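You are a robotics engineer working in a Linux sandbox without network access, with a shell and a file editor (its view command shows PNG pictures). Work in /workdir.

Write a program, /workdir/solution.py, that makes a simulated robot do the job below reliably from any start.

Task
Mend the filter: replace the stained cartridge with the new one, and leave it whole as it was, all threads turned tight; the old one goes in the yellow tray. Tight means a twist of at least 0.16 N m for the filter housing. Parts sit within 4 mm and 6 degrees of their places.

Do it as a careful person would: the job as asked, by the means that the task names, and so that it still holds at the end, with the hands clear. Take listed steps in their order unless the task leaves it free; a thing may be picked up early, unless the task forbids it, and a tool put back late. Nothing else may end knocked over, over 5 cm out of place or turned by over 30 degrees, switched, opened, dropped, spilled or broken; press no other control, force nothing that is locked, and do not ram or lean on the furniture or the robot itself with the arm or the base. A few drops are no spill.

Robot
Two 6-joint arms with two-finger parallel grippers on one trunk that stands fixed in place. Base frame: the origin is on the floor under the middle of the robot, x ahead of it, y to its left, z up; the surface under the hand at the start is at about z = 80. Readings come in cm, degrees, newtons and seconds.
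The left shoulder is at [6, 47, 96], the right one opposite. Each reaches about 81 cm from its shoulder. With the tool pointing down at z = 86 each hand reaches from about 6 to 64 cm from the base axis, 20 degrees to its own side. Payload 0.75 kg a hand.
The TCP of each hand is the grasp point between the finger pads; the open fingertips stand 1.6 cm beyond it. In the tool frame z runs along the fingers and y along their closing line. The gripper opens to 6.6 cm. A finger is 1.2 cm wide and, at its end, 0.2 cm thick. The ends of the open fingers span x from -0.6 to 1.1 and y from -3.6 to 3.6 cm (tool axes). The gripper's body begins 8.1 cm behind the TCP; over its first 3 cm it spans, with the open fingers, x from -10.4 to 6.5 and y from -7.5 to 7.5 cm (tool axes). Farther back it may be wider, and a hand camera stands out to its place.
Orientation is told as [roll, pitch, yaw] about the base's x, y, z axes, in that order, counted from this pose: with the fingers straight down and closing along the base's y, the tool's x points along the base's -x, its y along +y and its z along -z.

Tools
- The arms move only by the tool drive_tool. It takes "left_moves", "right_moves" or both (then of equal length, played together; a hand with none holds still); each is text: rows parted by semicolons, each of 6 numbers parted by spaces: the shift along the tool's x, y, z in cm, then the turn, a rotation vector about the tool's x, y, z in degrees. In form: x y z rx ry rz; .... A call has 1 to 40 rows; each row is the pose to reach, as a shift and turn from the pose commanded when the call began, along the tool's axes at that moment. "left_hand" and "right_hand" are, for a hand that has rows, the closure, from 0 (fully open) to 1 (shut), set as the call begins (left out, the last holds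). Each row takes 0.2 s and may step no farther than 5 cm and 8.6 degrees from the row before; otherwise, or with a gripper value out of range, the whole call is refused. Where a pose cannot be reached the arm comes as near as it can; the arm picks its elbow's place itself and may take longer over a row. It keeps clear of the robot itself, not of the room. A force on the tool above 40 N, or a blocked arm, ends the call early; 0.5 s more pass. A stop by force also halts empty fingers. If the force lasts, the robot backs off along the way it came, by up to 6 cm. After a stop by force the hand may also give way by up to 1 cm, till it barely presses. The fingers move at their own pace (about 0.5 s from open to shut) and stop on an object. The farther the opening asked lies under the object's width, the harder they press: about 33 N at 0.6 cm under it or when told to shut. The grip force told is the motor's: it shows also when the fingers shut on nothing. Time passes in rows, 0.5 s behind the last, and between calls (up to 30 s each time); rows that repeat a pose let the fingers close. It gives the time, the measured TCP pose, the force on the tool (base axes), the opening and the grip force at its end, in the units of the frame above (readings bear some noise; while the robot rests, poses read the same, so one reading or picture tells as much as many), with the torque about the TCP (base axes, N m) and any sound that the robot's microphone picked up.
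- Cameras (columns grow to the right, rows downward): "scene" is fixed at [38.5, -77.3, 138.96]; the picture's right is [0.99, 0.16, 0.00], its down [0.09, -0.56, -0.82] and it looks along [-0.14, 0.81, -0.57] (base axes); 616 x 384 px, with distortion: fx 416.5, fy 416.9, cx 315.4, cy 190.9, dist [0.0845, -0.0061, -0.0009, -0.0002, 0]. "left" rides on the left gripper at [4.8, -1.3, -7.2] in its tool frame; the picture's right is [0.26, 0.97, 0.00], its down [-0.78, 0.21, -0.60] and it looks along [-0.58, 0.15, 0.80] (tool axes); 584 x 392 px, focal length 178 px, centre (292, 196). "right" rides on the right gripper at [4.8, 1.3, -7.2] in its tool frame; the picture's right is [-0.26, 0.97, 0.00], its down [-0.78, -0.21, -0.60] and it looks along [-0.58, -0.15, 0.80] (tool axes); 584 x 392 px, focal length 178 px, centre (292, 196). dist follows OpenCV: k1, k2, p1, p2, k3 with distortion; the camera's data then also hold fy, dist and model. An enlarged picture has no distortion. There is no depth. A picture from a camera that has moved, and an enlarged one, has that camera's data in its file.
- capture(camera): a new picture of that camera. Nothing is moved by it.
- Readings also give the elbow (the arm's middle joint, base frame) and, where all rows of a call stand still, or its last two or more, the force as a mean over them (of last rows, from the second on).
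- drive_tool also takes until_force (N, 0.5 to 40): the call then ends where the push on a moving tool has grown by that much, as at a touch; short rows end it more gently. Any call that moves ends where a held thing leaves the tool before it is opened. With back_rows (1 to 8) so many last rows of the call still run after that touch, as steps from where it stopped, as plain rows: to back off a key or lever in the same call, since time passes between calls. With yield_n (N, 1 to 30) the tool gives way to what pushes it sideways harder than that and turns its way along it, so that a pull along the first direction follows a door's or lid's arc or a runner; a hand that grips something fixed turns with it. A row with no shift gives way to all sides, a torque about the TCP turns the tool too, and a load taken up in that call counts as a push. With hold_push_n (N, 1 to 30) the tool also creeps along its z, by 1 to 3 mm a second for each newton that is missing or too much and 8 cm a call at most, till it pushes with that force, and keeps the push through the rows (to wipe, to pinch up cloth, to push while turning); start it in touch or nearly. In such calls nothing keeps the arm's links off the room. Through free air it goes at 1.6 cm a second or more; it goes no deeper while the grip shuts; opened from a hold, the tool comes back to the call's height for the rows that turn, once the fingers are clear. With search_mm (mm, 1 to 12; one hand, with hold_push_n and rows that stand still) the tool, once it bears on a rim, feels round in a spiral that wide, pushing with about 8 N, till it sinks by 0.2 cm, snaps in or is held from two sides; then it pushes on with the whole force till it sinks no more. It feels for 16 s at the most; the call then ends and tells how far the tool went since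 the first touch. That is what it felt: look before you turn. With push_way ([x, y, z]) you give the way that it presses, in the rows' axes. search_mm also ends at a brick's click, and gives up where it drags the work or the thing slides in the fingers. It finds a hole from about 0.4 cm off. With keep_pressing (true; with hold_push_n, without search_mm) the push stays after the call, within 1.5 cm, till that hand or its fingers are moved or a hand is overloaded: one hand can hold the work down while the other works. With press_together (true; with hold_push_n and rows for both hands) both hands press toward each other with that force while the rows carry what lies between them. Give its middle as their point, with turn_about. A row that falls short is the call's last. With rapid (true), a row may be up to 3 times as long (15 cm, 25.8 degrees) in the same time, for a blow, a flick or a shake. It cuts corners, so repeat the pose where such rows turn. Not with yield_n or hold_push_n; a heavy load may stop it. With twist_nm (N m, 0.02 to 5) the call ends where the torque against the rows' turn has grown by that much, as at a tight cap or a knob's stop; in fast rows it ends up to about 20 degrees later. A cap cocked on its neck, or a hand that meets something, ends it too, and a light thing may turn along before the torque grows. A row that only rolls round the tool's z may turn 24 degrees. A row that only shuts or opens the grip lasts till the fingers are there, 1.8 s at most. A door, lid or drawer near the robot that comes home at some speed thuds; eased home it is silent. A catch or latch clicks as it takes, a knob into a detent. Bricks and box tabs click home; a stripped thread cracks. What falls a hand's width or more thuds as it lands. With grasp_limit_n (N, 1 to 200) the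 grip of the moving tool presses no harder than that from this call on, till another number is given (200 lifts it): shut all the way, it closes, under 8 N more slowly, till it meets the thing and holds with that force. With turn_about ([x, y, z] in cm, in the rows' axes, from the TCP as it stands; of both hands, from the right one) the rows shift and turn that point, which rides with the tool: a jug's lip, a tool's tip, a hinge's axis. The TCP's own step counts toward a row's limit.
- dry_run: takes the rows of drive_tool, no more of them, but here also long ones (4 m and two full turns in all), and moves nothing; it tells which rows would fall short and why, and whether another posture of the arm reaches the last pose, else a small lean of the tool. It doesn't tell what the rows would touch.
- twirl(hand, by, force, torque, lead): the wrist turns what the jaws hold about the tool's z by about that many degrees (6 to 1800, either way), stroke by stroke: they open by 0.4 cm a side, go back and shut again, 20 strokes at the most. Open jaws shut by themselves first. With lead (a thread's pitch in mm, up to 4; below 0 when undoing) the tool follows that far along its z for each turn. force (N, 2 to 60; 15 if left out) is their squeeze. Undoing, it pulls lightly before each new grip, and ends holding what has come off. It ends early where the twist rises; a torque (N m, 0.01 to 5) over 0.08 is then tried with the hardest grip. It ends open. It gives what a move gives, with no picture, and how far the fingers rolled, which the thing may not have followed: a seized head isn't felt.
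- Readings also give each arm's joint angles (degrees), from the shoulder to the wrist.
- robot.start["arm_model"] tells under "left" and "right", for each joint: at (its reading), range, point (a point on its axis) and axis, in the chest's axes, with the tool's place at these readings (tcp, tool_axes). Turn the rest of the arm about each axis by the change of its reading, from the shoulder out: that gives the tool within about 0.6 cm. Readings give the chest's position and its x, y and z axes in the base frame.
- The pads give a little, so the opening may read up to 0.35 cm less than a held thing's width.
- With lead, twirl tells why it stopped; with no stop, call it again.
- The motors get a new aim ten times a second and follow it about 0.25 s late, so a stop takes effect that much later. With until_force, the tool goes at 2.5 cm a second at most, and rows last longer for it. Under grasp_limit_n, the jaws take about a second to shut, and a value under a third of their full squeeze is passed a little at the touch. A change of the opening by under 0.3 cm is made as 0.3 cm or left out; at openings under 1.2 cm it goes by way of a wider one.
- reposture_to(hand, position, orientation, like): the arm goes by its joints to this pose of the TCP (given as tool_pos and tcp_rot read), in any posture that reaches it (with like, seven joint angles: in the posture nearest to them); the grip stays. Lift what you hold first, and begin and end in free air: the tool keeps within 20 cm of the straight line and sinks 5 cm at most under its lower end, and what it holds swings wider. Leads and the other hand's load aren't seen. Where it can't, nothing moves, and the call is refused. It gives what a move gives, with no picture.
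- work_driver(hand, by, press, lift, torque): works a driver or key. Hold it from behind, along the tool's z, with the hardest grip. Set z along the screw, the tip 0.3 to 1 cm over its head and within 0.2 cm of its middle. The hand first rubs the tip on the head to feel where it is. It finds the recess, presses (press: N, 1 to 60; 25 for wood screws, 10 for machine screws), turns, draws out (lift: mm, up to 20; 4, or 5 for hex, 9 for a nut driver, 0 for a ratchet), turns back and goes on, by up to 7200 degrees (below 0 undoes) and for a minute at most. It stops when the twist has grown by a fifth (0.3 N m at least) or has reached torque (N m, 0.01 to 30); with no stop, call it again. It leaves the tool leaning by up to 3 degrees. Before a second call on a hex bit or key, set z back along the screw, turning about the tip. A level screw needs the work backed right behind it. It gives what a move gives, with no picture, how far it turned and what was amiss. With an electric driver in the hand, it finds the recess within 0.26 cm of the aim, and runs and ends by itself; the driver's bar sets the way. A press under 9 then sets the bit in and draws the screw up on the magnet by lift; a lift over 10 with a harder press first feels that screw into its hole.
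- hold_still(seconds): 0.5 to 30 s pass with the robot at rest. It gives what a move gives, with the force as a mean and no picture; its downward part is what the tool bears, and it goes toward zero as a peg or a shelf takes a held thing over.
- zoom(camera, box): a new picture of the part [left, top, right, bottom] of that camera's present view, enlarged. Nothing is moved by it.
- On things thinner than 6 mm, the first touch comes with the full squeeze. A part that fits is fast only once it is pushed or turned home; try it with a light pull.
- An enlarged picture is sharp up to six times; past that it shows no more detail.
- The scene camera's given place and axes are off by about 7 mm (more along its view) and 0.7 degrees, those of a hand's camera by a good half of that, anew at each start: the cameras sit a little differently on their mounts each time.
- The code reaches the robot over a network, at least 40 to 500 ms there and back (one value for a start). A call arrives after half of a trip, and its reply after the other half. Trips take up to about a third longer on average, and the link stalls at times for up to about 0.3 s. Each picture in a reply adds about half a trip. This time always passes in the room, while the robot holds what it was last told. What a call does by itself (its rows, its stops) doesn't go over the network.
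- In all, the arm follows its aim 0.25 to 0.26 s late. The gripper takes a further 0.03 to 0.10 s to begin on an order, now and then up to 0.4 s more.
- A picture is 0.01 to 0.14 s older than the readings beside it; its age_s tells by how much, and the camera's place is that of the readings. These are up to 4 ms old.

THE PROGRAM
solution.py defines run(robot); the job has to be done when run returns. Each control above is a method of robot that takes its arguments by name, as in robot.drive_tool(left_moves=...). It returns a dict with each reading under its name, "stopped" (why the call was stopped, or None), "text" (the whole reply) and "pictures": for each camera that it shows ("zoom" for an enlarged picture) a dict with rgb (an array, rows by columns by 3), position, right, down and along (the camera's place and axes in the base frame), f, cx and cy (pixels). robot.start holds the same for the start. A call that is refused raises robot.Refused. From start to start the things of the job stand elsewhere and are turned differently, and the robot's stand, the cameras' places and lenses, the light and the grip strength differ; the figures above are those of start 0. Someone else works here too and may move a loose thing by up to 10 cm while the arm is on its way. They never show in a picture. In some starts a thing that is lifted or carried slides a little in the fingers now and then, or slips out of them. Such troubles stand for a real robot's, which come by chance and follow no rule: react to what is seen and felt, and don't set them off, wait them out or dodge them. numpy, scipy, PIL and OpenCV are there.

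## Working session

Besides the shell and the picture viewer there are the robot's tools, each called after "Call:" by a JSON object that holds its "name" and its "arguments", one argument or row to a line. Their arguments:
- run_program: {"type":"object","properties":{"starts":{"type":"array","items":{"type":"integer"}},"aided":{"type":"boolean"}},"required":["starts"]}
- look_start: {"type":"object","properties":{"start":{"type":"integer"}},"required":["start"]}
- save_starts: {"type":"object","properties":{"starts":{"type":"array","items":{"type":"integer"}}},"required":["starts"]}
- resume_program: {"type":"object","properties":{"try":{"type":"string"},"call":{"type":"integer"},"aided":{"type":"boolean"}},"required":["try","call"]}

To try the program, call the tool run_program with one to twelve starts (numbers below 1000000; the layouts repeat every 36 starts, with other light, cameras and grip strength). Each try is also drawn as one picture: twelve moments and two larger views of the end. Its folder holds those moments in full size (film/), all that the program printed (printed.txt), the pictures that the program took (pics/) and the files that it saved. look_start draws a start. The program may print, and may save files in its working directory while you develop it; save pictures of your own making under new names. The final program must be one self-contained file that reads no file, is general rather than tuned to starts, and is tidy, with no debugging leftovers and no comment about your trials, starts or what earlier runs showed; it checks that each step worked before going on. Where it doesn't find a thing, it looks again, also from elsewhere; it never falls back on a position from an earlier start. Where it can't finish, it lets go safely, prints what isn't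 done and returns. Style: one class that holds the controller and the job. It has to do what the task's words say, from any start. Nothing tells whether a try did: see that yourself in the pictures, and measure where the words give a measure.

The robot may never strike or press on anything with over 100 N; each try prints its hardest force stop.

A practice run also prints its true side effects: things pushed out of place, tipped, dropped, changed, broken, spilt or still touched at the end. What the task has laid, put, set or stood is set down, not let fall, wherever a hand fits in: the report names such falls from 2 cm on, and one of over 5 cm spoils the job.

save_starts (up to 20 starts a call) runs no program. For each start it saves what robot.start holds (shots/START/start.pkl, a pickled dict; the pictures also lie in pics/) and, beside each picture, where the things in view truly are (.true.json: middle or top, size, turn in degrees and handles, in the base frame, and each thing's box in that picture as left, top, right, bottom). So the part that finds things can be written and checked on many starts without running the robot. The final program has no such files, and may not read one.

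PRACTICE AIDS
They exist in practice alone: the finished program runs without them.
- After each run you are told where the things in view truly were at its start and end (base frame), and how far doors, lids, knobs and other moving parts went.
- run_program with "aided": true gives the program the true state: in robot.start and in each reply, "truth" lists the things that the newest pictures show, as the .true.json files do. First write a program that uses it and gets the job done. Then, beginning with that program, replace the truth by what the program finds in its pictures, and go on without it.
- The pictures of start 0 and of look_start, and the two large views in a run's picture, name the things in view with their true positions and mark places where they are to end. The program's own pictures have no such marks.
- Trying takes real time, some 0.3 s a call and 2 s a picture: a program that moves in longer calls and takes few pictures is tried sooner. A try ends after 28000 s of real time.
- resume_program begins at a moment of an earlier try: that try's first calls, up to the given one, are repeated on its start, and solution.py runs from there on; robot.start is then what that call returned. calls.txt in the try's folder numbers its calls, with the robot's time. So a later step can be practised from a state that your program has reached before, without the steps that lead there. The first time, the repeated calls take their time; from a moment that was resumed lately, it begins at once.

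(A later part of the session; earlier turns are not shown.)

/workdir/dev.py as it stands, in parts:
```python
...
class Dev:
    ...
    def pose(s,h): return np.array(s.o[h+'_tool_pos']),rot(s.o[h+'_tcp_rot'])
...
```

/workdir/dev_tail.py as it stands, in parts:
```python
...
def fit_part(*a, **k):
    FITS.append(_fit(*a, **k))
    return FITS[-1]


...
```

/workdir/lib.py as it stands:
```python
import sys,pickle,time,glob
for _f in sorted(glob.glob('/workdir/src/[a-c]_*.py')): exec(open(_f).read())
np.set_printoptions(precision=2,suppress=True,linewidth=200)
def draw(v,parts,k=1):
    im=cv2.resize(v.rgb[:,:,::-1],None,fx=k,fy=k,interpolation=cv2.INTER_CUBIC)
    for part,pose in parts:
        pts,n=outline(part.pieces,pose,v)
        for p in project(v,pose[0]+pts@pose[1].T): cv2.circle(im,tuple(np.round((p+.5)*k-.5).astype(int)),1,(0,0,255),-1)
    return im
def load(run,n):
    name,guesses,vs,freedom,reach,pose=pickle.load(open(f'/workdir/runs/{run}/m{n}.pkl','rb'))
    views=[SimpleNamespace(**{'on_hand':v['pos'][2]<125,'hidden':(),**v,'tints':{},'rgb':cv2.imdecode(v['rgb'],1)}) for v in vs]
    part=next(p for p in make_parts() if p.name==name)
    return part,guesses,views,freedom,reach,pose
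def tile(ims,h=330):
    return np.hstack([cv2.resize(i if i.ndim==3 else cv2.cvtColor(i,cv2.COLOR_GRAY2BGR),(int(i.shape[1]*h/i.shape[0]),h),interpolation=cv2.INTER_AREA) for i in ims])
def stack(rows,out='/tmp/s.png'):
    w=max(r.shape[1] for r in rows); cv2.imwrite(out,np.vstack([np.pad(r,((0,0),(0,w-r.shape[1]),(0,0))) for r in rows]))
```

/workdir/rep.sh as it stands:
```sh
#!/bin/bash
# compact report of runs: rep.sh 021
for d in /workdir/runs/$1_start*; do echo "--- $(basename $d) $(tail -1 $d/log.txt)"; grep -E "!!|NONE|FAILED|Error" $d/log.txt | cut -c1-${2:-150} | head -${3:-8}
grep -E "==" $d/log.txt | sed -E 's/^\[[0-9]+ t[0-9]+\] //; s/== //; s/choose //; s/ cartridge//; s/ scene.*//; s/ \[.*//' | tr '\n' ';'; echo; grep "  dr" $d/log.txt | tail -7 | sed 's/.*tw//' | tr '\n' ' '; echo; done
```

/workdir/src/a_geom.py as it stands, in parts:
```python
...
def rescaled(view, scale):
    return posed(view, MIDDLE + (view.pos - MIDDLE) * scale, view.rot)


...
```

Call:
{"name": "run_program", "arguments": {
  "starts": [5,1,3,6,7,8,9,10],
  "aided": true
}}

```text
start 5: the program ran to its end; ended at 830 s after 416 calls; force stops 0; side effects: none; picture: runs/021_start5/film.png
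truly, at the start (base frame, cm): cartridge middle [32.4, 20.0, 84.6], turned 124.0 degrees; filter housing middle [36.5, 0.0, 90.0], turned -90.0 degrees; stained cartridge middle [36.5, 0.0, 88.8], turned -90.0 degrees; scrap top [35.0, -22.5, 80.4], turned -88.0 degrees; water filter base middle [36.5, -3.8, 87.0], turned -90.0 degrees; dial middle [55.0, 9.0, 84.8], turned to 0.0 degrees (shut 0.0, open 355.0); kitchen timer middle [55.0, 9.0, 81.7], turned -100.0 degrees; ginger root middle [53.5, 17.0, 81.1], turned -10.0 degrees; yellow tray middle [35.0, -22.5, 81.1], turned -88.0 degrees; pepper mill's head middle [65.0, 5.0, 94.7], turned to 0.0 degrees (shut 0.0, open 360.0); small sauce bowl middle [54.5, -2.0, 82.5], turned -120.0 degrees; small rice bowl middle [43.2, 39.0, 82.8], turned -100.0 degrees; pepper mill middle [65.0, 5.0, 86.1], turned -90.0 degrees; induction plate heat dial middle [56.4, 34.0, 83.7], turned to 210.0 degrees (shut 210.0, open 0.0); rice cooker heat dial middle [59.3, -13.8, 85.2], turned to 210.0 degrees (shut 210.0, open 0.0); mug middle [54.0, -31.0, 84.7], turned -120.0 degrees
truly, at the end (base frame, cm): cartridge middle [36.6, 0.0, 88.8], turned 63.0 degrees; filter housing middle [36.5, 0.0, 90.0], turned -13.0 degrees; stained cartridge middle [35.5, -22.5, 85.0], turned -122.0 degrees; scrap top [35.0, -22.5, 80.4], turned -88.0 degrees; yellow tray middle [35.0, -22.5, 81.1], turned -88.0 degrees; water filter base middle [36.5, -3.8, 87.0], turned -90.0 degrees; small rice bowl middle [43.2, 39.0, 82.8], turned -100.0 degrees; dial middle [55.0, 9.0, 84.8], turned to 0.0 degrees (shut 0.0, open 355.0); ginger root middle [53.5, 17.0, 81.1], turned -10.0 degrees; mug middle [54.0, -31.0, 84.7], turned -120.0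 degrees; kitchen timer middle [55.0, 9.0, 81.7], turned -100.0 degrees; rice cooker heat dial middle [59.3, -13.8, 85.2], turned to 210.0 degrees (shut 210.0, open 0.0); small sauce bowl middle [54.5, -2.0, 82.5], turned -120.0 degrees; induction plate heat dial middle [56.4, 34.0, 83.7], turned to 210.0 degrees (shut 210.0, open 0.0); striped tea towel middle [36.1, -49.7, 80.1], its own corners [[24.8, -36.2, 80.1], [24.4, -62.0, 80.1], [46.6, -62.7, 80.3], [47.1, -37.0, 80.1]], 100% lying open; pepper mill's head middle [65.0, 5.0, 94.7], turned to 0.0 degrees (shut 0.0, open 360.0)
truly, parts that move: dial turns from 0 (shut) to 355 (open) degrees: 0 at the start, 0 to 0 on the way, 0 at the end; pepper mill's head turns from 0 (shut) to 360 (open) degrees: 0 at the start, 0 to 0 on the way, 0 at the end; induction plate heat dial turns from 210 (shut) to 0 (open) degrees: 210 at the start, 210 to 210 on the way, 210 at the end; rice cooker heat dial turns from 210 (shut) to 0 (open) degrees: 210 at the start, 210 to 210 on the way, 210 at the end; kettle switch turns from 0 (shut) to 14 (open) degrees: 0 at the start, 0 to 0 on the way, 0 at the end
The filter is mended.

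start 1: the program ran to its end; ended at 606 s after 413 calls; force stops 0; side effects: wf housing is still touched; picture: runs/021_start1/film.png
truly, at the start (base frame, cm): cartridge middle [34.3, 11.6, 84.6], turned -59.0 degrees; filter housing middle [36.5, -5.0, 90.0], turned -90.0 degrees; stained cartridge middle [36.5, -5.0, 88.8], turned -90.0 degrees; scrap top [35.0, -27.5, 80.4], turned -88.0 degrees; yellow tray middle [35.0, -27.5, 81.1], turned -88.0 degrees; mug middle [54.0, -36.0, 84.7], turned -120.0 degrees; water filter base middle [36.5, -8.8, 87.0], turned -90.0 degrees; rice cooker heat dial middle [59.3, -18.8, 85.2], turned to 210.0 degrees (shut 210.0, open 0.0); dial middle [55.0, 4.0, 84.8], turned to 0.0 degrees (shut 0.0, open 355.0); rice cooker lid middle [72.3, -20.2, 101.5], turned -96.0 degrees; ginger root middle [53.5, 12.0, 81.1], turned -10.0 degrees; kitchen timer middle [55.0, 4.0, 81.7], turned -100.0 degrees; small rice bowl middle [43.2, 34.0, 82.8], turned -100.0 degrees; small sauce bowl middle [54.5, -7.0, 82.5], turned -120.0 degrees; striped tea towel middle [36.1, -54.7, 80.1], its own corners [[24.8, -41.2, 80.1], [24.4, -67.0, 80.1], [46.6, -67.7, 80.3], [47.1, -42.0, 80.1]], 100% lying open; kettle lid middle [70.4, -51.6, 101.5], turned to -0.0 degrees (shut 0.0, open 82.0)
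truly, at the end (base frame, cm): cartridge middle [36.0, -3.9, 88.8], turned -64.0 degrees; filter housing middle [36.0, -3.8, 90.6], turned -18.0 degrees; stained cartridge middle [35.0, -27.6, 85.0], turned -140.0 degrees; scrap top [35.0, -27.5, 80.4], turned -88.0 degrees; water filter base middle [36.2, -7.7, 87.0], turned -86.0 degrees; dial middle [55.0, 4.0, 84.8], turned to 0.0 degrees (shut 0.0, open 355.0); small sauce bowl middle [54.5, -7.0, 82.5], turned -120.0 degrees; kitchen timer middle [55.0, 4.0, 81.7], turned -100.0 degrees; ginger root middle [53.5, 12.0, 81.1], turned -10.0 degrees; yellow tray middle [35.0, -27.5, 81.1], turned -88.0 degrees; pepper mill's head middle [65.0, 0.0, 94.7], turned to 0.0 degrees (shut 0.0, open 360.0); rice cooker heat dial middle [59.3, -18.8, 85.2], turned to 210.0 degrees (shut 210.0, open 0.0); pepper mill middle [65.0, 0.0, 86.1], turned -90.0 degrees; small rice bowl middle [43.2, 34.0, 82.8], turned -100.0 degrees; induction plate heat dial middle [56.4, 29.0, 83.7], turned to 210.0 degrees (shut 210.0, open 0.0); mug middle [54.0, -36.0, 84.7], turned -120.0 degrees
truly, parts that move: rice cooker heat dial turns from 210 (shut) to 0 (open) degrees: 210 at the start, 210 to 210 on the way, 210 at the end; dial turns from 0 (shut) to 355 (open) degrees: 0 at the start, 0 to 0 on the way, 0 at the end; kettle lid turns from 0 (shut) to 82 (open) degrees: -0 at the start, -0 to -0 on the way, -0 at the end; induction plate heat dial turns from 210 (shut) to 0 (open) degrees: 210 at the start, 210 to 210 on the way, 210 at the end; pepper mill's head turns from 0 (shut) to 360 (open) degrees: 0 at the start, 0 to 0 on the way, 0 at the end; kettle switch turns from 0 (shut) to 14 (open) degrees: 0 at the start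, 0 to 0 on the way, 0 at the end
Stopped: stopped in row 4 (right hand): the arm was blocked; the commanded pose is now the measured one. Not done: put the housing back; screw the housing tight.
The right hand could not withdraw: stopped in row 4 (right hand): the arm was blocked; the commanded pose is now the measured one.

start 3: the program ran to its end; ended at 715 s after 458 calls; force stops 0; side effects: none; picture: runs/021_start3/film.png
truly, at the start (base frame, cm): cartridge middle [38.3, 29.8, 84.6], turned -128.0 degrees; filter housing middle [36.5, 10.0, 90.0], turned -90.0 degrees; stained cartridge middle [36.5, 10.0, 88.8], turned -90.0 degrees; scrap top [35.0, -12.5, 80.4], turned -88.0 degrees; yellow tray middle [35.0, -12.5, 81.1], turned -88.0 degrees; water filter base middle [36.5, 6.2, 87.0], turned -90.0 degrees; dial middle [55.0, 19.0, 84.8], turned to 0.0 degrees (shut 0.0, open 355.0); small rice bowl middle [43.2, 49.0, 82.8], turned -100.0 degrees; ginger root middle [53.5, 27.0, 81.1], turned -10.0 degrees; pepper mill's head middle [65.0, 15.0, 94.7], turned to 0.0 degrees (shut 0.0, open 360.0); induction plate heat dial middle [56.4, 44.0, 83.7], turned to 210.0 degrees (shut 210.0, open 0.0); kitchen timer middle [55.0, 19.0, 81.7], turned -100.0 degrees; mug middle [54.0, -21.0, 84.7], turned -120.0 degrees; rice cooker heat dial middle [59.3, -3.8, 85.2], turned to 210.0 degrees (shut 210.0, open 0.0); small sauce bowl middle [54.5, 8.0, 82.5], turned -120.0 degrees; pepper mill middle [65.0, 15.0, 86.1], turned -90.0 degrees
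truly, at the end (base frame, cm): cartridge middle [36.5, 10.1, 88.8], turned 140.0 degrees; filter housing middle [36.5, 10.1, 90.6], turned -5.0 degrees; stained cartridge middle [35.3, -12.8, 85.0], turned -137.0 degrees; scrap top [35.0, -12.5, 80.4], turned -88.0 degrees; yellow tray middle [35.0, -12.5, 81.1], turned -88.0 degrees; water filter base middle [36.5, 6.3, 87.0], turned -90.0 degrees; mug middle [54.0, -21.0, 84.7], turned -120.0 degrees; small rice bowl middle [43.2, 49.0, 82.8], turned -100.0 degrees; dial middle [55.0, 19.0, 84.8], turned to 0.0 degrees (shut 0.0, open 355.0); rice cooker heat dial middle [59.3, -3.8, 85.2], turned to 210.0 degrees (shut 210.0, open 0.0); ginger root middle [53.5, 27.0, 81.1], turned -10.0 degrees; small sauce bowl middle [54.5, 8.0, 82.5], turned -120.0 degrees; kitchen timer middle [55.0, 19.0, 81.7], turned -100.0 degrees; striped tea towel middle [36.1, -39.7, 80.1], its own corners [[24.8, -26.2, 80.1], [24.4, -52.0, 80.1], [46.6, -52.7, 80.3], [47.1, -26.9, 80.1]], 100% lying open; induction plate heat dial middle [56.4, 44.0, 83.7], turned to 210.0 degrees (shut 210.0, open 0.0); pepper mill's head middle [65.0, 15.0, 94.7], turned to 0.0 degrees (shut 0.0, open 360.0)
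truly, parts that move: dial turns from 0 (shut) to 355 (open) degrees: 0 at the start, 0 to 0 on the way, 0 at the end; pepper mill's head turns from 0 (shut) to 360 (open) degrees: 0 at the start, 0 to 0 on the way, 0 at the end; induction plate heat dial turns from 210 (shut) to 0 (open) degrees: 210 at the start, 210 to 210 on the way, 210 at the end; rice cooker heat dial turns from 210 (shut) to 0 (open) degrees: 210 at the start, 210 to 210 on the way, 210 at the end; kettle lid turns from 0 (shut) to 82 (open) degrees: -0 at the start, -0 to -0 on the way, -0 at the end; kettle switch turns from 0 (shut) to 14 (open) degrees: 0 at the start, 0 to 0 on the way, 0 at the end
Stopped: the housing does not get to its place. Not done: put the housing back; screw the housing tight.

start 6: the program ran to its end; ended at 1047 s after 653 calls; force stops 0; side effects: none; picture: runs/021_start6/film.png
truly, at the start (base frame, cm): cartridge middle [34.6, 16.0, 84.6], turned -60.0 degrees; filter housing middle [36.5, 0.0, 90.0], turned -90.0 degrees; stained cartridge middle [36.5, 0.0, 88.8], turned -90.0 degrees; scrap top [35.0, -22.5, 80.4], turned -88.0 degrees; water filter base middle [36.5, -3.8, 87.0], turned -90.0 degrees; yellow tray middle [35.0, -22.5, 81.1], turned -88.0 degrees; dial middle [55.0, 9.0, 84.8], turned to 0.0 degrees (shut 0.0, open 355.0); kitchen timer middle [55.0, 9.0, 81.7], turned -100.0 degrees; mug middle [54.0, -31.0, 84.7], turned -120.0 degrees; ginger root middle [53.5, 17.0, 81.1], turned -10.0 degrees; rice cooker heat dial middle [59.3, -13.8, 85.2], turned to 210.0 degrees (shut 210.0, open 0.0); small sauce bowl middle [54.5, -2.0, 82.5], turned -120.0 degrees; pepper mill's head middle [65.0, 5.0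, 94.7], turned to 0.0 degrees (shut 0.0, open 360.0); small rice bowl middle [43.2, 39.0, 82.8], turned -100.0 degrees; rice cooker lid middle [72.3, -15.2, 101.5], turned -96.0 degrees; pepper mill middle [65.0, 5.0, 86.1], turned -90.0 degrees
truly, at the end (base frame, cm): cartridge middle [36.4, 0.2, 88.8], turned -39.0 degrees; filter housing middle [36.4, 0.2, 90.0], turned -26.0 degrees; stained cartridge middle [35.0, -22.5, 85.0], turned -122.0 degrees; scrap top [35.0, -22.5, 80.4], turned -88.0 degrees; yellow tray middle [35.0, -22.5, 81.1], turned -88.0 degrees; water filter base middle [36.4, -3.6, 87.0], turned -89.0 degrees; small rice bowl middle [43.2, 39.0, 82.8], turned -100.0 degrees; dial middle [55.0, 9.0, 84.8], turned to 0.0 degrees (shut 0.0, open 355.0); ginger root middle [53.5, 17.0, 81.1], turned -10.0 degrees; mug middle [54.0, -31.0, 84.7], turned -120.0 degrees; kitchen timer middle [55.0, 9.0, 81.7], turned -100.0 degrees; rice cooker heat dial middle [59.3, -13.8, 85.2], turned to 210.0 degrees (shut 210.0, open 0.0); small sauce bowl middle [54.5, -2.0, 82.5], turned -120.0 degrees; induction plate heat dial middle [56.4, 34.0, 83.7], turned to 210.0 degrees (shut 210.0, open 0.0); striped tea towel middle [36.1, -49.7, 80.1], its own corners [[24.8, -36.2, 80.1], [24.4, -62.0, 80.1], [46.6, -62.7, 80.3], [47.1, -37.0, 80.1]], 100% lying open; pepper mill's head middle [65.0, 5.0, 94.7], turned to 0.0 degrees (shut 0.0, open 360.0)
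truly, parts that move: dial turns from 0 (shut) to 355 (open) degrees: 0 at the start, 0 to 0 on the way, 0 at the end; rice cooker heat dial turns from 210 (shut) to 0 (open) degrees: 210 at the start, 210 to 210 on the way, 210 at the end; pepper mill's head turns from 0 (shut) to 360 (open) degrees: 0 at the start, 0 to 0 on the way, 0 at the end; induction plate heat dial turns from 210 (shut) to 0 (open) degrees: 210 at the start, 210 to 210 on the way, 210 at the end; kettle switch turns from 0 (shut) to 14 (open) degrees: 0 at the start, 0 to 0 on the way, 0 at the end
The filter is mended.

start 7: the program ran to its end; ended at 782 s after 436 calls; force stops 0; side effects: none; picture: runs/021_start7/film.png
truly, at the start (base frame, cm): cartridge middle [41.1, 20.2, 84.6], turned 24.0 degrees; filter housing middle [36.5, 0.0, 90.0], turned -90.0 degrees; stained cartridge middle [36.5, 0.0, 88.8], turned -90.0 degrees; scrap top [35.0, -22.5, 80.4], turned -88.0 degrees; yellow tray middle [35.0, -22.5, 81.1], turned -88.0 degrees; water filter base middle [36.5, -3.8, 87.0], turned -90.0 degrees; dial middle [55.0, 9.0, 84.8], turned to 0.0 degrees (shut 0.0, open 355.0); ginger root middle [53.5, 17.0, 81.1], turned -10.0 degrees; kitchen timer middle [55.0, 9.0, 81.7], turned -100.0 degrees; mug middle [54.0, -31.0, 84.7], turned -120.0 degrees; rice cooker heat dial middle [59.3, -13.8, 85.2], turned to 210.0 degrees (shut 210.0, open 0.0); small rice bowl middle [43.2, 39.0, 82.8], turned -100.0 degrees; pepper mill's head middle [65.0, 5.0, 94.7], turned to 0.0 degrees (shut 0.0, open 360.0); small sauce bowl middle [54.5, -2.0, 82.5], turned -120.0 degrees; induction plate heat dial middle [56.4, 34.0, 83.7], turned to 210.0 degrees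 (shut 210.0, open 0.0); pepper mill middle [65.0, 5.0, 86.1], turned -90.0 degrees
truly, at the end (base frame, cm): cartridge middle [36.5, 0.0, 88.8], turned 4.0 degrees; filter housing middle [36.5, 0.0, 90.0], turned 32.0 degrees; stained cartridge middle [35.5, -22.4, 85.0], turned -137.0 degrees; scrap top [35.0, -22.5, 80.4], turned -88.0 degrees; yellow tray middle [35.0, -22.5, 81.1], turned -88.0 degrees; water filter base middle [36.5, -3.8, 87.0], turned -90.0 degrees; small rice bowl middle [43.2, 39.0, 82.8], turned -100.0 degrees; dial middle [55.0, 9.0, 84.8], turned to 0.0 degrees (shut 0.0, open 355.0); ginger root middle [53.5, 17.0, 81.1], turned -10.0 degrees; mug middle [54.0, -31.0, 84.7], turned -120.0 degrees; kitchen timer middle [55.0, 9.0, 81.7], turned -100.0 degrees; rice cooker heat dial middle [59.3, -13.8, 85.2], turned to 210.0 degrees (shut 210.0, open 0.0); small sauce bowl middle [54.5, -2.0, 82.5], turned -120.0 degrees; induction plate heat dial middle [56.4, 34.0, 83.7], turned to 210.0 degrees (shut 210.0, open 0.0); striped tea towel middle [36.1, -49.7, 80.1], its own corners [[24.8, -36.2, 80.1], [24.4, -62.0, 80.1], [46.6, -62.7, 80.3], [47.1, -36.9, 80.1]], 100% lying open; pepper mill's head middle [65.0, 5.0, 94.7], turned to 0.0 degrees (shut 0.0, open 360.0)
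truly, parts that move: dial turns from 0 (shut) to 355 (open) degrees: 0 at the start, 0 to 0 on the way, 0 at the end; rice cooker heat dial turns from 210 (shut) to 0 (open) degrees: 210 at the start, 210 to 210 on the way, 210 at the end; pepper mill's head turns from 0 (shut) to 360 (open) degrees: 0 at the start, 0 to 0 on the way, 0 at the end; induction plate heat dial turns from 210 (shut) to 0 (open) degrees: 210 at the start, 210 to 210 on the way, 210 at the end; kettle switch turns from 0 (shut) to 14 (open) degrees: 0 at the start, 0 to 0 on the way, 0 at the end
The filter is mended.

start 8: the program ran to its end; ended at 868 s after 430 calls; force stops 0; side effects: none; picture: runs/021_start8/film.png
truly, at the start (base frame, cm): cartridge middle [37.0, 15.5, 84.6], turned 83.0 degrees; filter housing middle [41.5, 5.0, 90.0], turned -90.0 degrees; stained cartridge middle [41.5, 5.0, 88.8], turned -90.0 degrees; scrap top [40.0, -17.5, 80.4], turned -88.0 degrees; water filter base middle [41.5, 1.2, 87.0], turned -90.0 degrees; yellow tray middle [40.0, -17.5, 81.1], turned -88.0 degrees; dial middle [60.0, 14.0, 84.8], turned to 0.0 degrees (shut 0.0, open 355.0); kitchen timer middle [60.0, 14.0, 81.7], turned -100.0 degrees; ginger root middle [58.5, 22.0, 81.1], turned -10.0 degrees; small sauce bowl middle [59.5, 3.0, 82.5], turned -120.0 degrees; pepper mill's head middle [70.0, 10.0, 94.7], turned to 0.0 degrees (shut 0.0, open 360.0); small rice bowl middle [48.2, 44.0, 82.8], turned -100.0 degrees; pepper mill middle [70.0, 10.0, 86.1], turned -90.0 degrees; induction plate heat dial middle [61.4, 39.0, 83.7], turned to 210.0 degrees (shut 210.0, open 0.0); rice cooker heat dial middle [64.3, -8.8, 85.2], turned to 210.0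 degrees (shut 210.0, open 0.0); mug middle [59.0, -26.0, 84.7], turned -120.0 degrees
truly, at the end (base frame, cm): cartridge middle [41.5, 5.2, 88.8], turned 29.0 degrees; filter housing middle [41.5, 5.1, 90.0], turned -33.0 degrees; stained cartridge middle [40.3, -17.5, 85.0], turned -125.0 degrees; scrap top [40.0, -17.5, 80.4], turned -88.0 degrees; yellow tray middle [40.0, -17.5, 81.1], turned -88.0 degrees; water filter base middle [41.5, 1.3, 87.0], turned -90.0 degrees; small rice bowl middle [48.2, 44.0, 82.8], turned -100.0 degrees; dial middle [60.0, 14.0, 84.8], turned to 0.0 degrees (shut 0.0, open 355.0); mug middle [59.0, -26.0, 84.7], turned -120.0 degrees; ginger root middle [58.5, 22.0, 81.1], turned -10.0 degrees; rice cooker heat dial middle [64.3, -8.8, 85.2], turned to 210.0 degrees (shut 210.0, open 0.0); kitchen timer middle [60.0, 14.0, 81.7], turned -100.0 degrees; small sauce bowl middle [59.5, 3.0, 82.5], turned -120.0 degrees; striped tea towel middle [41.1, -44.7, 80.1], its own corners [[29.8, -31.2, 80.1], [29.4, -57.0, 80.1], [51.6, -57.7, 80.3], [52.1, -32.0, 80.1]], 100% lying open; induction plate heat dial middle [61.4, 39.0, 83.7], turned to 210.0 degrees (shut 210.0, open 0.0); pepper mill's head middle [70.0, 10.0, 94.7], turned to 0.0 degrees (shut 0.0, open 360.0)
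truly, parts that move: dial turns from 0 (shut) to 355 (open) degrees: 0 at the start, 0 to 0 on the way, 0 at the end; pepper mill's head turns from 0 (shut) to 360 (open) degrees: 0 at the start, 0 to 0 on the way, 0 at the end; induction plate heat dial turns from 210 (shut) to 0 (open) degrees: 210 at the start, 210 to 210 on the way, 210 at the end; rice cooker heat dial turns from 210 (shut) to 0 (open) degrees: 210 at the start, 210 to 210 on the way, 210 at the end; kettle switch turns from 0 (shut) to 14 (open) degrees: 0 at the start, 0 to 0 on the way, 0 at the end; kettle lid turns from 0 (shut) to 82 (open) degrees: -0 at the start, -0 to -0 on the way, -0 at the end
The filter is mended.

start 9: the program ran to its end; ended at 736 s after 394 calls; force stops 0; side effects: none; picture: runs/021_start9/film.png
truly, at the start (base frame, cm): cartridge middle [48.9, 21.2, 84.6], turned -113.0 degrees; filter housing middle [46.5, 10.0, 90.0], turned -90.0 degrees; stained cartridge middle [46.5, 10.0, 88.8], turned -90.0 degrees; scrap top [45.0, -12.5, 80.4], turned -88.0 degrees; water filter base middle [46.5, 6.2, 87.0], turned -90.0 degrees; yellow tray middle [45.0, -12.5, 81.1], turned -88.0 degrees; dial middle [65.0, 19.0, 84.8], turned to 0.0 degrees (shut 0.0, open 355.0); ginger root middle [63.5, 27.0, 81.1], turned -10.0 degrees; kitchen timer middle [65.0, 19.0, 81.7], turned -100.0 degrees; small rice bowl middle [53.2, 49.0, 82.8], turned -100.0 degrees; small sauce bowl middle [64.5, 8.0, 82.5], turned -120.0 degrees; pepper mill's head middle [75.0, 15.0, 94.7], turned to 0.0 degrees (shut 0.0, open 360.0)
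truly, at the end (base frame, cm): cartridge middle [46.5, 10.0, 88.8], turned -110.0 degrees; filter housing middle [46.5, 10.1, 90.0], turned -23.0 degrees; stained cartridge middle [45.0, -12.6, 85.0], turned -139.0 degrees; scrap top [45.0, -12.5, 80.4], turned -88.0 degrees; yellow tray middle [45.0, -12.5, 81.1], turned -88.0 degrees; water filter base middle [46.5, 6.2, 87.0], turned -90.0 degrees; mug middle [64.0, -21.0, 84.7], turned -120.0 degrees; rice cooker heat dial middle [69.3, -3.8, 85.2], turned to 210.0 degrees (shut 210.0, open 0.0); small sauce bowl middle [64.5, 8.0, 82.5], turned -120.0 degrees; dial middle [65.0, 19.0, 84.8], turned to 0.0 degrees (shut 0.0, open 355.0); small rice bowl middle [53.2, 49.0, 82.8], turned -100.0 degrees; ginger root middle [63.5, 27.0, 81.1], turned -10.0 degrees; kitchen timer middle [65.0, 19.0, 81.7], turned -100.0 degrees; striped tea towel middle [46.1, -39.7, 80.1], its own corners [[34.8, -26.3, 80.1], [34.4, -52.0, 80.1], [56.6, -52.7, 80.3], [57.1, -27.0, 80.1]], 100% lying open; induction plate heat dial middle [66.4, 44.0, 83.7], turned to 210.0 degrees (shut 210.0, open 0.0)
truly, parts that move: dial turns from 0 (shut) to 355 (open) degrees: 0 at the start, 0 to 0 on the way, 0 at the end; pepper mill's head turns from 0 (shut) to 360 (open) degrees: 0 at the start, 0 to 0 on the way, 0 at the end; induction plate heat dial turns from 210 (shut) to 0 (open) degrees: 210 at the start, 210 to 210 on the way, 210 at the end; kettle switch turns from 0 (shut) to 14 (open) degrees: 0 at the start, 0 to 0 on the way, 0 at the end; rice cooker heat dial turns from 210 (shut) to 0 (open) degrees: 210 at the start, 210 to 210 on the way, 210 at the end
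The filter is mended.

start 10: the program ran to its end; ended at 971 s after 477 calls; force stops 0; side effects: none; picture: runs/021_start10/film.png
truly, at the start (base frame, cm): cartridge middle [48.5, 11.3, 84.6], turned 83.0 degrees; filter housing middle [46.5, -5.0, 90.0], turned -90.0 degrees; stained cartridge middle [46.5, -5.0, 88.8], turned -90.0 degrees; scrap top [45.0, -27.5, 80.4], turned -88.0 degrees; yellow tray middle [45.0, -27.5, 81.1], turned -88.0 degrees; water filter base middle [46.5, -8.8, 87.0], turned -90.0 degrees; mug middle [64.0, -36.0, 84.7], turned -120.0 degrees; rice cooker heat dial middle [69.3, -18.8, 85.2], turned to 210.0 degrees (shut 210.0, open 0.0); small sauce bowl middle [64.5, -7.0, 82.5], turned -120.0 degrees; striped tea towel middle [46.1, -54.7, 80.1], its own corners [[34.8, -41.3, 80.1], [34.4, -67.0, 80.1], [56.6, -67.7, 80.3], [57.1, -42.0, 80.1]], 100% lying open; small rice bowl middle [53.2, 34.0, 82.8], turned -100.0 degrees; dial middle [65.0, 4.0, 84.8], turned to 0.0 degrees (shut 0.0, open 355.0)
truly, at the end (base frame, cm): cartridge middle [46.6, -5.0, 88.8], turned 101.0 degrees; filter housing middle [46.5, -5.0, 90.0], turned 6.0 degrees; stained cartridge middle [45.4, -27.6, 85.0], turned -59.0 degrees; scrap top [45.0, -27.5, 80.4], turned -88.0 degrees; yellow tray middle [45.0, -27.5, 81.1], turned -88.0 degrees; water filter base middle [46.5, -8.8, 87.0], turned -90.0 degrees; small rice bowl middle [53.2, 34.0, 82.8], turned -100.0 degrees; dial middle [65.0, 4.0, 84.8], turned to 0.0 degrees (shut 0.0, open 355.0); ginger root middle [63.5, 12.0, 81.1], turned -10.0 degrees; kitchen timer middle [65.0, 4.0, 81.7], turned -100.0 degrees; small sauce bowl middle [64.5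, -7.0, 82.5], turned -120.0 degrees; mug middle [64.0, -36.0, 84.7], turned -120.0 degrees; rice cooker heat dial middle [69.3, -18.8, 85.2], turned to 210.0 degrees (shut 210.0, open 0.0); induction plate heat dial middle [66.4, 29.0, 83.7], turned to 210.0 degrees (shut 210.0, open 0.0); pepper mill's head middle [75.0, 0.0, 94.7], turned to 0.0 degrees (shut 0.0, open 360.0); striped tea towel middle [46.1, -54.7, 80.1], its own corners [[34.8, -41.3, 80.1], [34.4, -67.0, 80.1], [56.6, -67.7, 80.3], [57.1, -42.0, 80.1]], 100% lying open
truly, parts that move: rice cooker heat dial turns from 210 (shut) to 0 (open) degrees: 210 at the start, 210 to 210 on the way, 210 at the end; dial turns from 0 (shut) to 355 (open) degrees: 0 at the start, 0 to 0 on the way, 0 at the end; induction plate heat dial turns from 210 (shut) to 0 (open) degrees: 210 at the start, 210 to 210 on the way, 210 at the end; pepper mill's head turns from 0 (shut) to 360 (open) degrees: 0 at the start, 0 to 0 on the way, 0 at the end; kettle lid turns from 0 (shut) to 82 (open) degrees: -0 at the start, -0 to -0 on the way, -0 at the end; kettle switch turns from 0 (shut) to 14 (open) degrees: 0 at the start, 0 to 0 on the way, 0 at the end
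The filter is mended.
```

```bash
cd /workdir; ./rep.sh 021 130 6
```

```text
--- 021_start1 cpu 39.196564347 calls 413 clock 606.4
  !! STOP 411 stopped in row 3 (right hand): the arm was blocked; the commanded pose is now the measured one
  !! STOP 412 stopped in row 4 (right hand): the arm was blocked; the commanded pose is now the measured one
  !! STOP 413 stopped in row 4 (right hand): the arm was blocked; the commanded pose is now the measured one
scale 1.025;plate yaw 0.2;knob right (0, 80);housing right 10;stained right 10;new left 20;housing right 10;housing right 15;housing right 10;housing right 10;
 -0.07  0.03  0.00  -0.09  -0.02  -0.09  -0.00 
--- 021_start10 cpu 37.010175086 calls 477 clock 970.3
scale 1.025;plate yaw 0.3;knob right (12, 45);housing right 30;stained right 25;new left 35;housing right 30;knob right (18, 60);
 -0.07  -0.08  -0.33  -0.09  -0.31  -0.26  -0.45 
--- 021_start3 cpu 42.757772556 calls 458 clock 715.1
  !! STOP 380 stopped in row 6 (left hand): the held thing left the tool; the commanded pose is now the measured one
  !! STOP 403 stopped in row 5 (left hand): the held thing left the tool; the commanded pose is now the measured one
scale 1.025;plate yaw 0.2;knob left (0, 80);housing left 5;stained left 40;new left 0;housing left 5;housing left 0;housing left 0;housing left 0;housing left 0;housing left 0;
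 -0.07  0.01  0.04  0.01  0.02  -0.00  0.01 
--- 021_start5 cpu 35.593219393 calls 416 clock 829.6
scale 1.025;plate yaw -0.0;knob left (0, 80);housing left 20;stained right 10;new left 10;housing left 20;knob right (3, 60);
 -0.21  -0.29  -0.34  -0.22  -0.36  -0.39  -0.85 
--- 021_start6 cpu 46.621880558 calls 653 clock 1046.7
scale 1.025;plate yaw -0.5;knob right (0, 80);housing left 20;stained right 10;new left 5;housing left 20;housing left 20;housing left 20;housing left 20;housing left 20;housing left 20;knob left (0, 80);
 -0.07  -0.11  -0.32  -0.32  -0.33  -0.13  -0.85 
--- 021_start7 cpu 37.630533787 calls 436 clock 782.3
scale 1.0227;plate yaw 0.3;knob right (6, 60);housing left 20;stained right 15;new left 10;housing left 20;knob right (6, 60);
 -0.01  -0.07  -0.24  -0.29  -0.24  -0.20  -0.74 
--- 021_start8 cpu 37.676240808 calls 430 clock 867.9
  !! STOP 268 stopped in row 9 (left hand): the held thing left the tool; the commanded pose is now the measured one
  !! 268 heard: thud
[272 t548] m29 housing NONE [36.23 28.14 80.06] ax [-0.  0.] [0.03 0.  ] T [39.0, 18.6] z80.0 yaw-7.0 tilt0
scale 1.025;plate yaw -0.1;knob left (0, 80);housing left 20;stained right 45;new left 10;housing left 20;housing left 20;knob left (0, 80);
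 -0.06  -0.19  -0.19  -0.38  -0.26  -0.29  -0.52 
--- 021_start9 cpu 37.341657674 calls 394 clock 736.2
scale 1.025;plate yaw -0.2;knob left (0, 80);housing left 20;stained left 50;new left 5;housing left 20;knob left (0, 80);
 -0.27  -0.32  -0.36  -0.32  -0.34  -0.42  -0.52 
```

```bash
cd /workdir && for s in 1 3 7 9; do grep -E " m[1-6] |scale" runs/021_start$s/log.txt | cut -c1-150 | grep -v -E "tray|new"; done; sed -n '/def survey/,/def adopt/p' src/d_job.py | sed -n 20,60p
```

```text
[21 t42] m1 housing OK [36.3  -4.82 82.59] ax [-0. -0.] [0.76 0.   0.45 0.62 0.65 0.6  0.74 0.   1.  ] T [36.5, -5.0] z83.0 yaw-90.0 tilt0
[28 t62] m2 housing OK [36.24 -4.98 82.72] ax [-0.  0.] [0.78 0.73 0.78] T [36.5, -5.0] z83.0 yaw-90.0 tilt0
== scale 1.025
[36 t71] m5 housing OK [36.01 -5.12 83.34] ax [-0.  0.] [0.42 0.69 1.  ] T [36.5, -5.0] z83.0 yaw-90.0 tilt0
[43 t77] m6 housing OK [36.   -5.12 83.36] ax [-0.  0.] [0.4  0.68 0.98] T [36.5, -5.0] z83.0 yaw-90.0 tilt0
[21 t45] m1 housing OK [36.55  9.94 82.74] ax [-0. -0.] [0.72 0.71 0.   0.58 0.71 0.71 0.67 0.75 0.  ] T [36.5, 10.0] z83.0 yaw-90.0 tilt0
[28 t66] m2 housing OK [36.58 10.   82.65] ax [-0. -0.] [0.72 0.7  0.75] T [36.5, 10.0] z83.0 yaw-90.0 tilt0
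== scale 1.025
[35 t75] m5 housing OK [36.42 10.17 83.34] ax [-0. -0.] [0.33 1.   0.65] T [36.5, 10.0] z83.0 yaw-90.0 tilt0
[43 t88] m6 housing OK [36.42 10.21 83.29] ax [-0. -0.] [0.48 0.86 0.62] T [36.5, 10.0] z83.0 yaw-90.0 tilt0
[21 t46] m1 housing OK [36.8   0.15 82.17] ax [-0. -0.] [0.91 0.   0.   0.67 0.62 0.68 0.52 0.   0.  ] T [36.5, 0.0] z83.0 yaw-90.0 tilt0
[28 t67] m2 housing OK [36.8   0.05 82.32] ax [-0. -0.] [0.92 0.56 0.73] T [36.5, 0.0] z83.0 yaw-90.0 tilt0
== scale 1.0227
[36 t78] m5 housing OK [36.66 -0.05 82.95] ax [-0. -0.] [0.51 0.73 0.84] T [36.5, 0.0] z83.0 yaw-90.0 tilt0
[44 t90] m6 housing OK [36.66 -0.08 82.92] ax [-0. -0.] [0.67 0.78 0.91] T [36.5, 0.0] z83.0 yaw-90.0 tilt0
[21 t47] m1 housing OK [46.13  9.79 82.56] ax [-0.  0.] [0.76 0.82 0.   0.74 0.74 0.71 0.   0.69 0.  ] T [46.5, 10.0] z83.0 yaw-90.0 tilt0
[28 t68] m2 housing OK [46.23  9.91 82.42] ax [-0.  0.] [0.82 0.75 0.83] T [46.5, 10.0] z83.0 yaw-90.0 tilt0
== scale 1.025
[36 t80] m5 housing OK [46.14 10.   83.19] ax [-0.  0.] [0.68 0.95 0.73] T [46.5, 10.0] z83.0 yaw-90.0 tilt0
[45 t94] m6 housing OK [46.14  9.99 83.14] ax [-0.  0.] [0.54 0.94 0.77] T [46.5, 10.0] z83.0 yaw-90.0 tilt0
        if any(sum(shot[0] is arm for shot in placed) < 2 for arm in self.arms):
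            raise RuntimeError('the hands\' cameras do not find their place over the counter')
        for _ in range(2):
            views = adjust(views, [overview] + [shot[2] for shot in placed], [(0.7, 0.5)] + [(0.8, 4.0)] * len(placed))
        self.adopt(views, placed)
        self.find(self.housing, views)
        for arm in self.arms:
            self.watch(arm, self.housing.pose[0])
            if self.fix(arm):
                views.append(self.mask_fingers(arm.camera))
                placed.append((arm, arm.angles, arm.camera))
        scale = self.true_scale()
        views = [rescaled(view, scale) for view in views]
        self.adopt(views, placed)
        self.bare = bare_counter(views)
        self.find(self.new, views)
        self.find(self.tray, views)
        foot = np.r_[self.housing.pose[0][:2], PLATE_TOP]
        yaw = min(range(0, 360, 5), key=lambda yaw: room_at(
            self.bare, foot + 0.9 * self.plate.pieces[0] @ turn([0, 0, yaw]).T).mean())
        self.plate.pose = fit_part(self.plate, (foot, turn([0, 0, yaw])), views, self.plate.freedom, 1.5)[0]

    def true_scale(self):
        """By how much the chart has to be stretched for the housing to stand at its known height."""
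        self.find(self.housing)
        views, scale, height = self.look_at(self.housing), 1.0, PLATE_TOP + self.housing.top / 2 - COUNTER
        for _ in range(3):
            self.housing.pose = fit_part(self.housing, self.housing.pose, [rescaled(view, scale) for view in views],
                                         self.housing.freedom, 0.5)[0]
            scale = np.clip(scale * height / (height + self.housing.pose[0][2] - PLATE_TOP), 0.975, 1.025)
        return scale

    def adopt(self, views, shots):
```

```bash
cd /workdir && cat > t_m3.py <<'E'
exec(open('/workdir/lib.py').read())
for a in sys.argv[1:]:
    run,n=a.split(':'); part,guesses,views,freedom,reach,pose=load(run,n)
    for sc in (1,1.01,1.02,1.03,1.05):
        vs=[rescaled(v,sc) for v in views]; g=(np.r_[pose[0][:2],83],pose[1])
        p,sh=fit_part(part,g,vs,freedom,.8); print(a,sc,p[0],sh,fit_part.state[6:15])
    print([v.pos for v in views])
stack([tile([draw(v,[(part,pose)]) for v in views],500)])
E
python3 t_m3.py 021_start1:2 021_start7:2
```

```text
021_start1:2 1 [36.24 -4.98 82.73] [0.78 0.73 0.77] [-0.32 -0.31 -0.4  -0.53  0.68 -0.83  0.28  0.69 -0.27]
021_start1:2 1.01 [36.1  -5.07 83.03] [0.79 0.74 0.77] [ 0.17 -0.3   0.24  0.23 -0.15 -0.21 -0.13  0.08  0.27]
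021_start1:2 1.02 [35.99 -5.14 83.29] [0.78 0.72 0.68] [ 0.56 -0.18  0.9   0.8  -0.82  0.27 -0.45 -0.39  0.75]
021_start1:2 1.03 [35.92 -5.19 83.48] [0.78 0.61 0.63] [ 0.72  0.01  1.6   0.96 -1.05  0.75 -0.59 -0.5   1.3 ]
021_start1:2 1.05 [35.87 -5.28 83.71] [0.67 0.49 0.59] [ 0.52 -0.17  2.76  0.69 -0.69  1.86 -0.43 -0.23  2.46]
[array([  8.61, -29.54, 172.87]), array([ 21.25,  18.37, 104.89]), array([ 18.67, -26.61, 104.97])]
021_start7:2 1 [36.8   0.03 82.37] [0.92 0.58 0.68] [-0.85 -1.16 -1.42 -0.91  1.58 -1.56  0.26  1.45 -1.33]
021_start7:2 1.01 [36.75 -0.01 82.56] [0.92 0.75 0.81] [-0.61 -1.09 -0.71 -0.67  1.26 -1.16  0.29  1.21 -0.88]
021_start7:2 1.02 [36.67 -0.05 82.86] [0.9  0.74 0.8 ] [-0.13 -0.33 -0.08 -0.16  0.42 -0.42  0.02  0.48 -0.25]
021_start7:2 1.03 [36.58 -0.09 83.18] [0.9  0.72 0.78] [ 0.34  0.5   0.5   0.39 -0.59  0.11 -0.28 -0.37  0.32]
021_start7:2 1.05 [36.5  -0.13 83.54] [0.9  0.51 0.61] [ 0.59  0.72  1.82  0.63 -0.99  1.15 -0.26 -0.65  1.47]
[array([ 43.76, -26.95, 172.18]), array([ 20.17,  23.26, 105.03]), array([ 19.96, -23.32, 105.08])]
```

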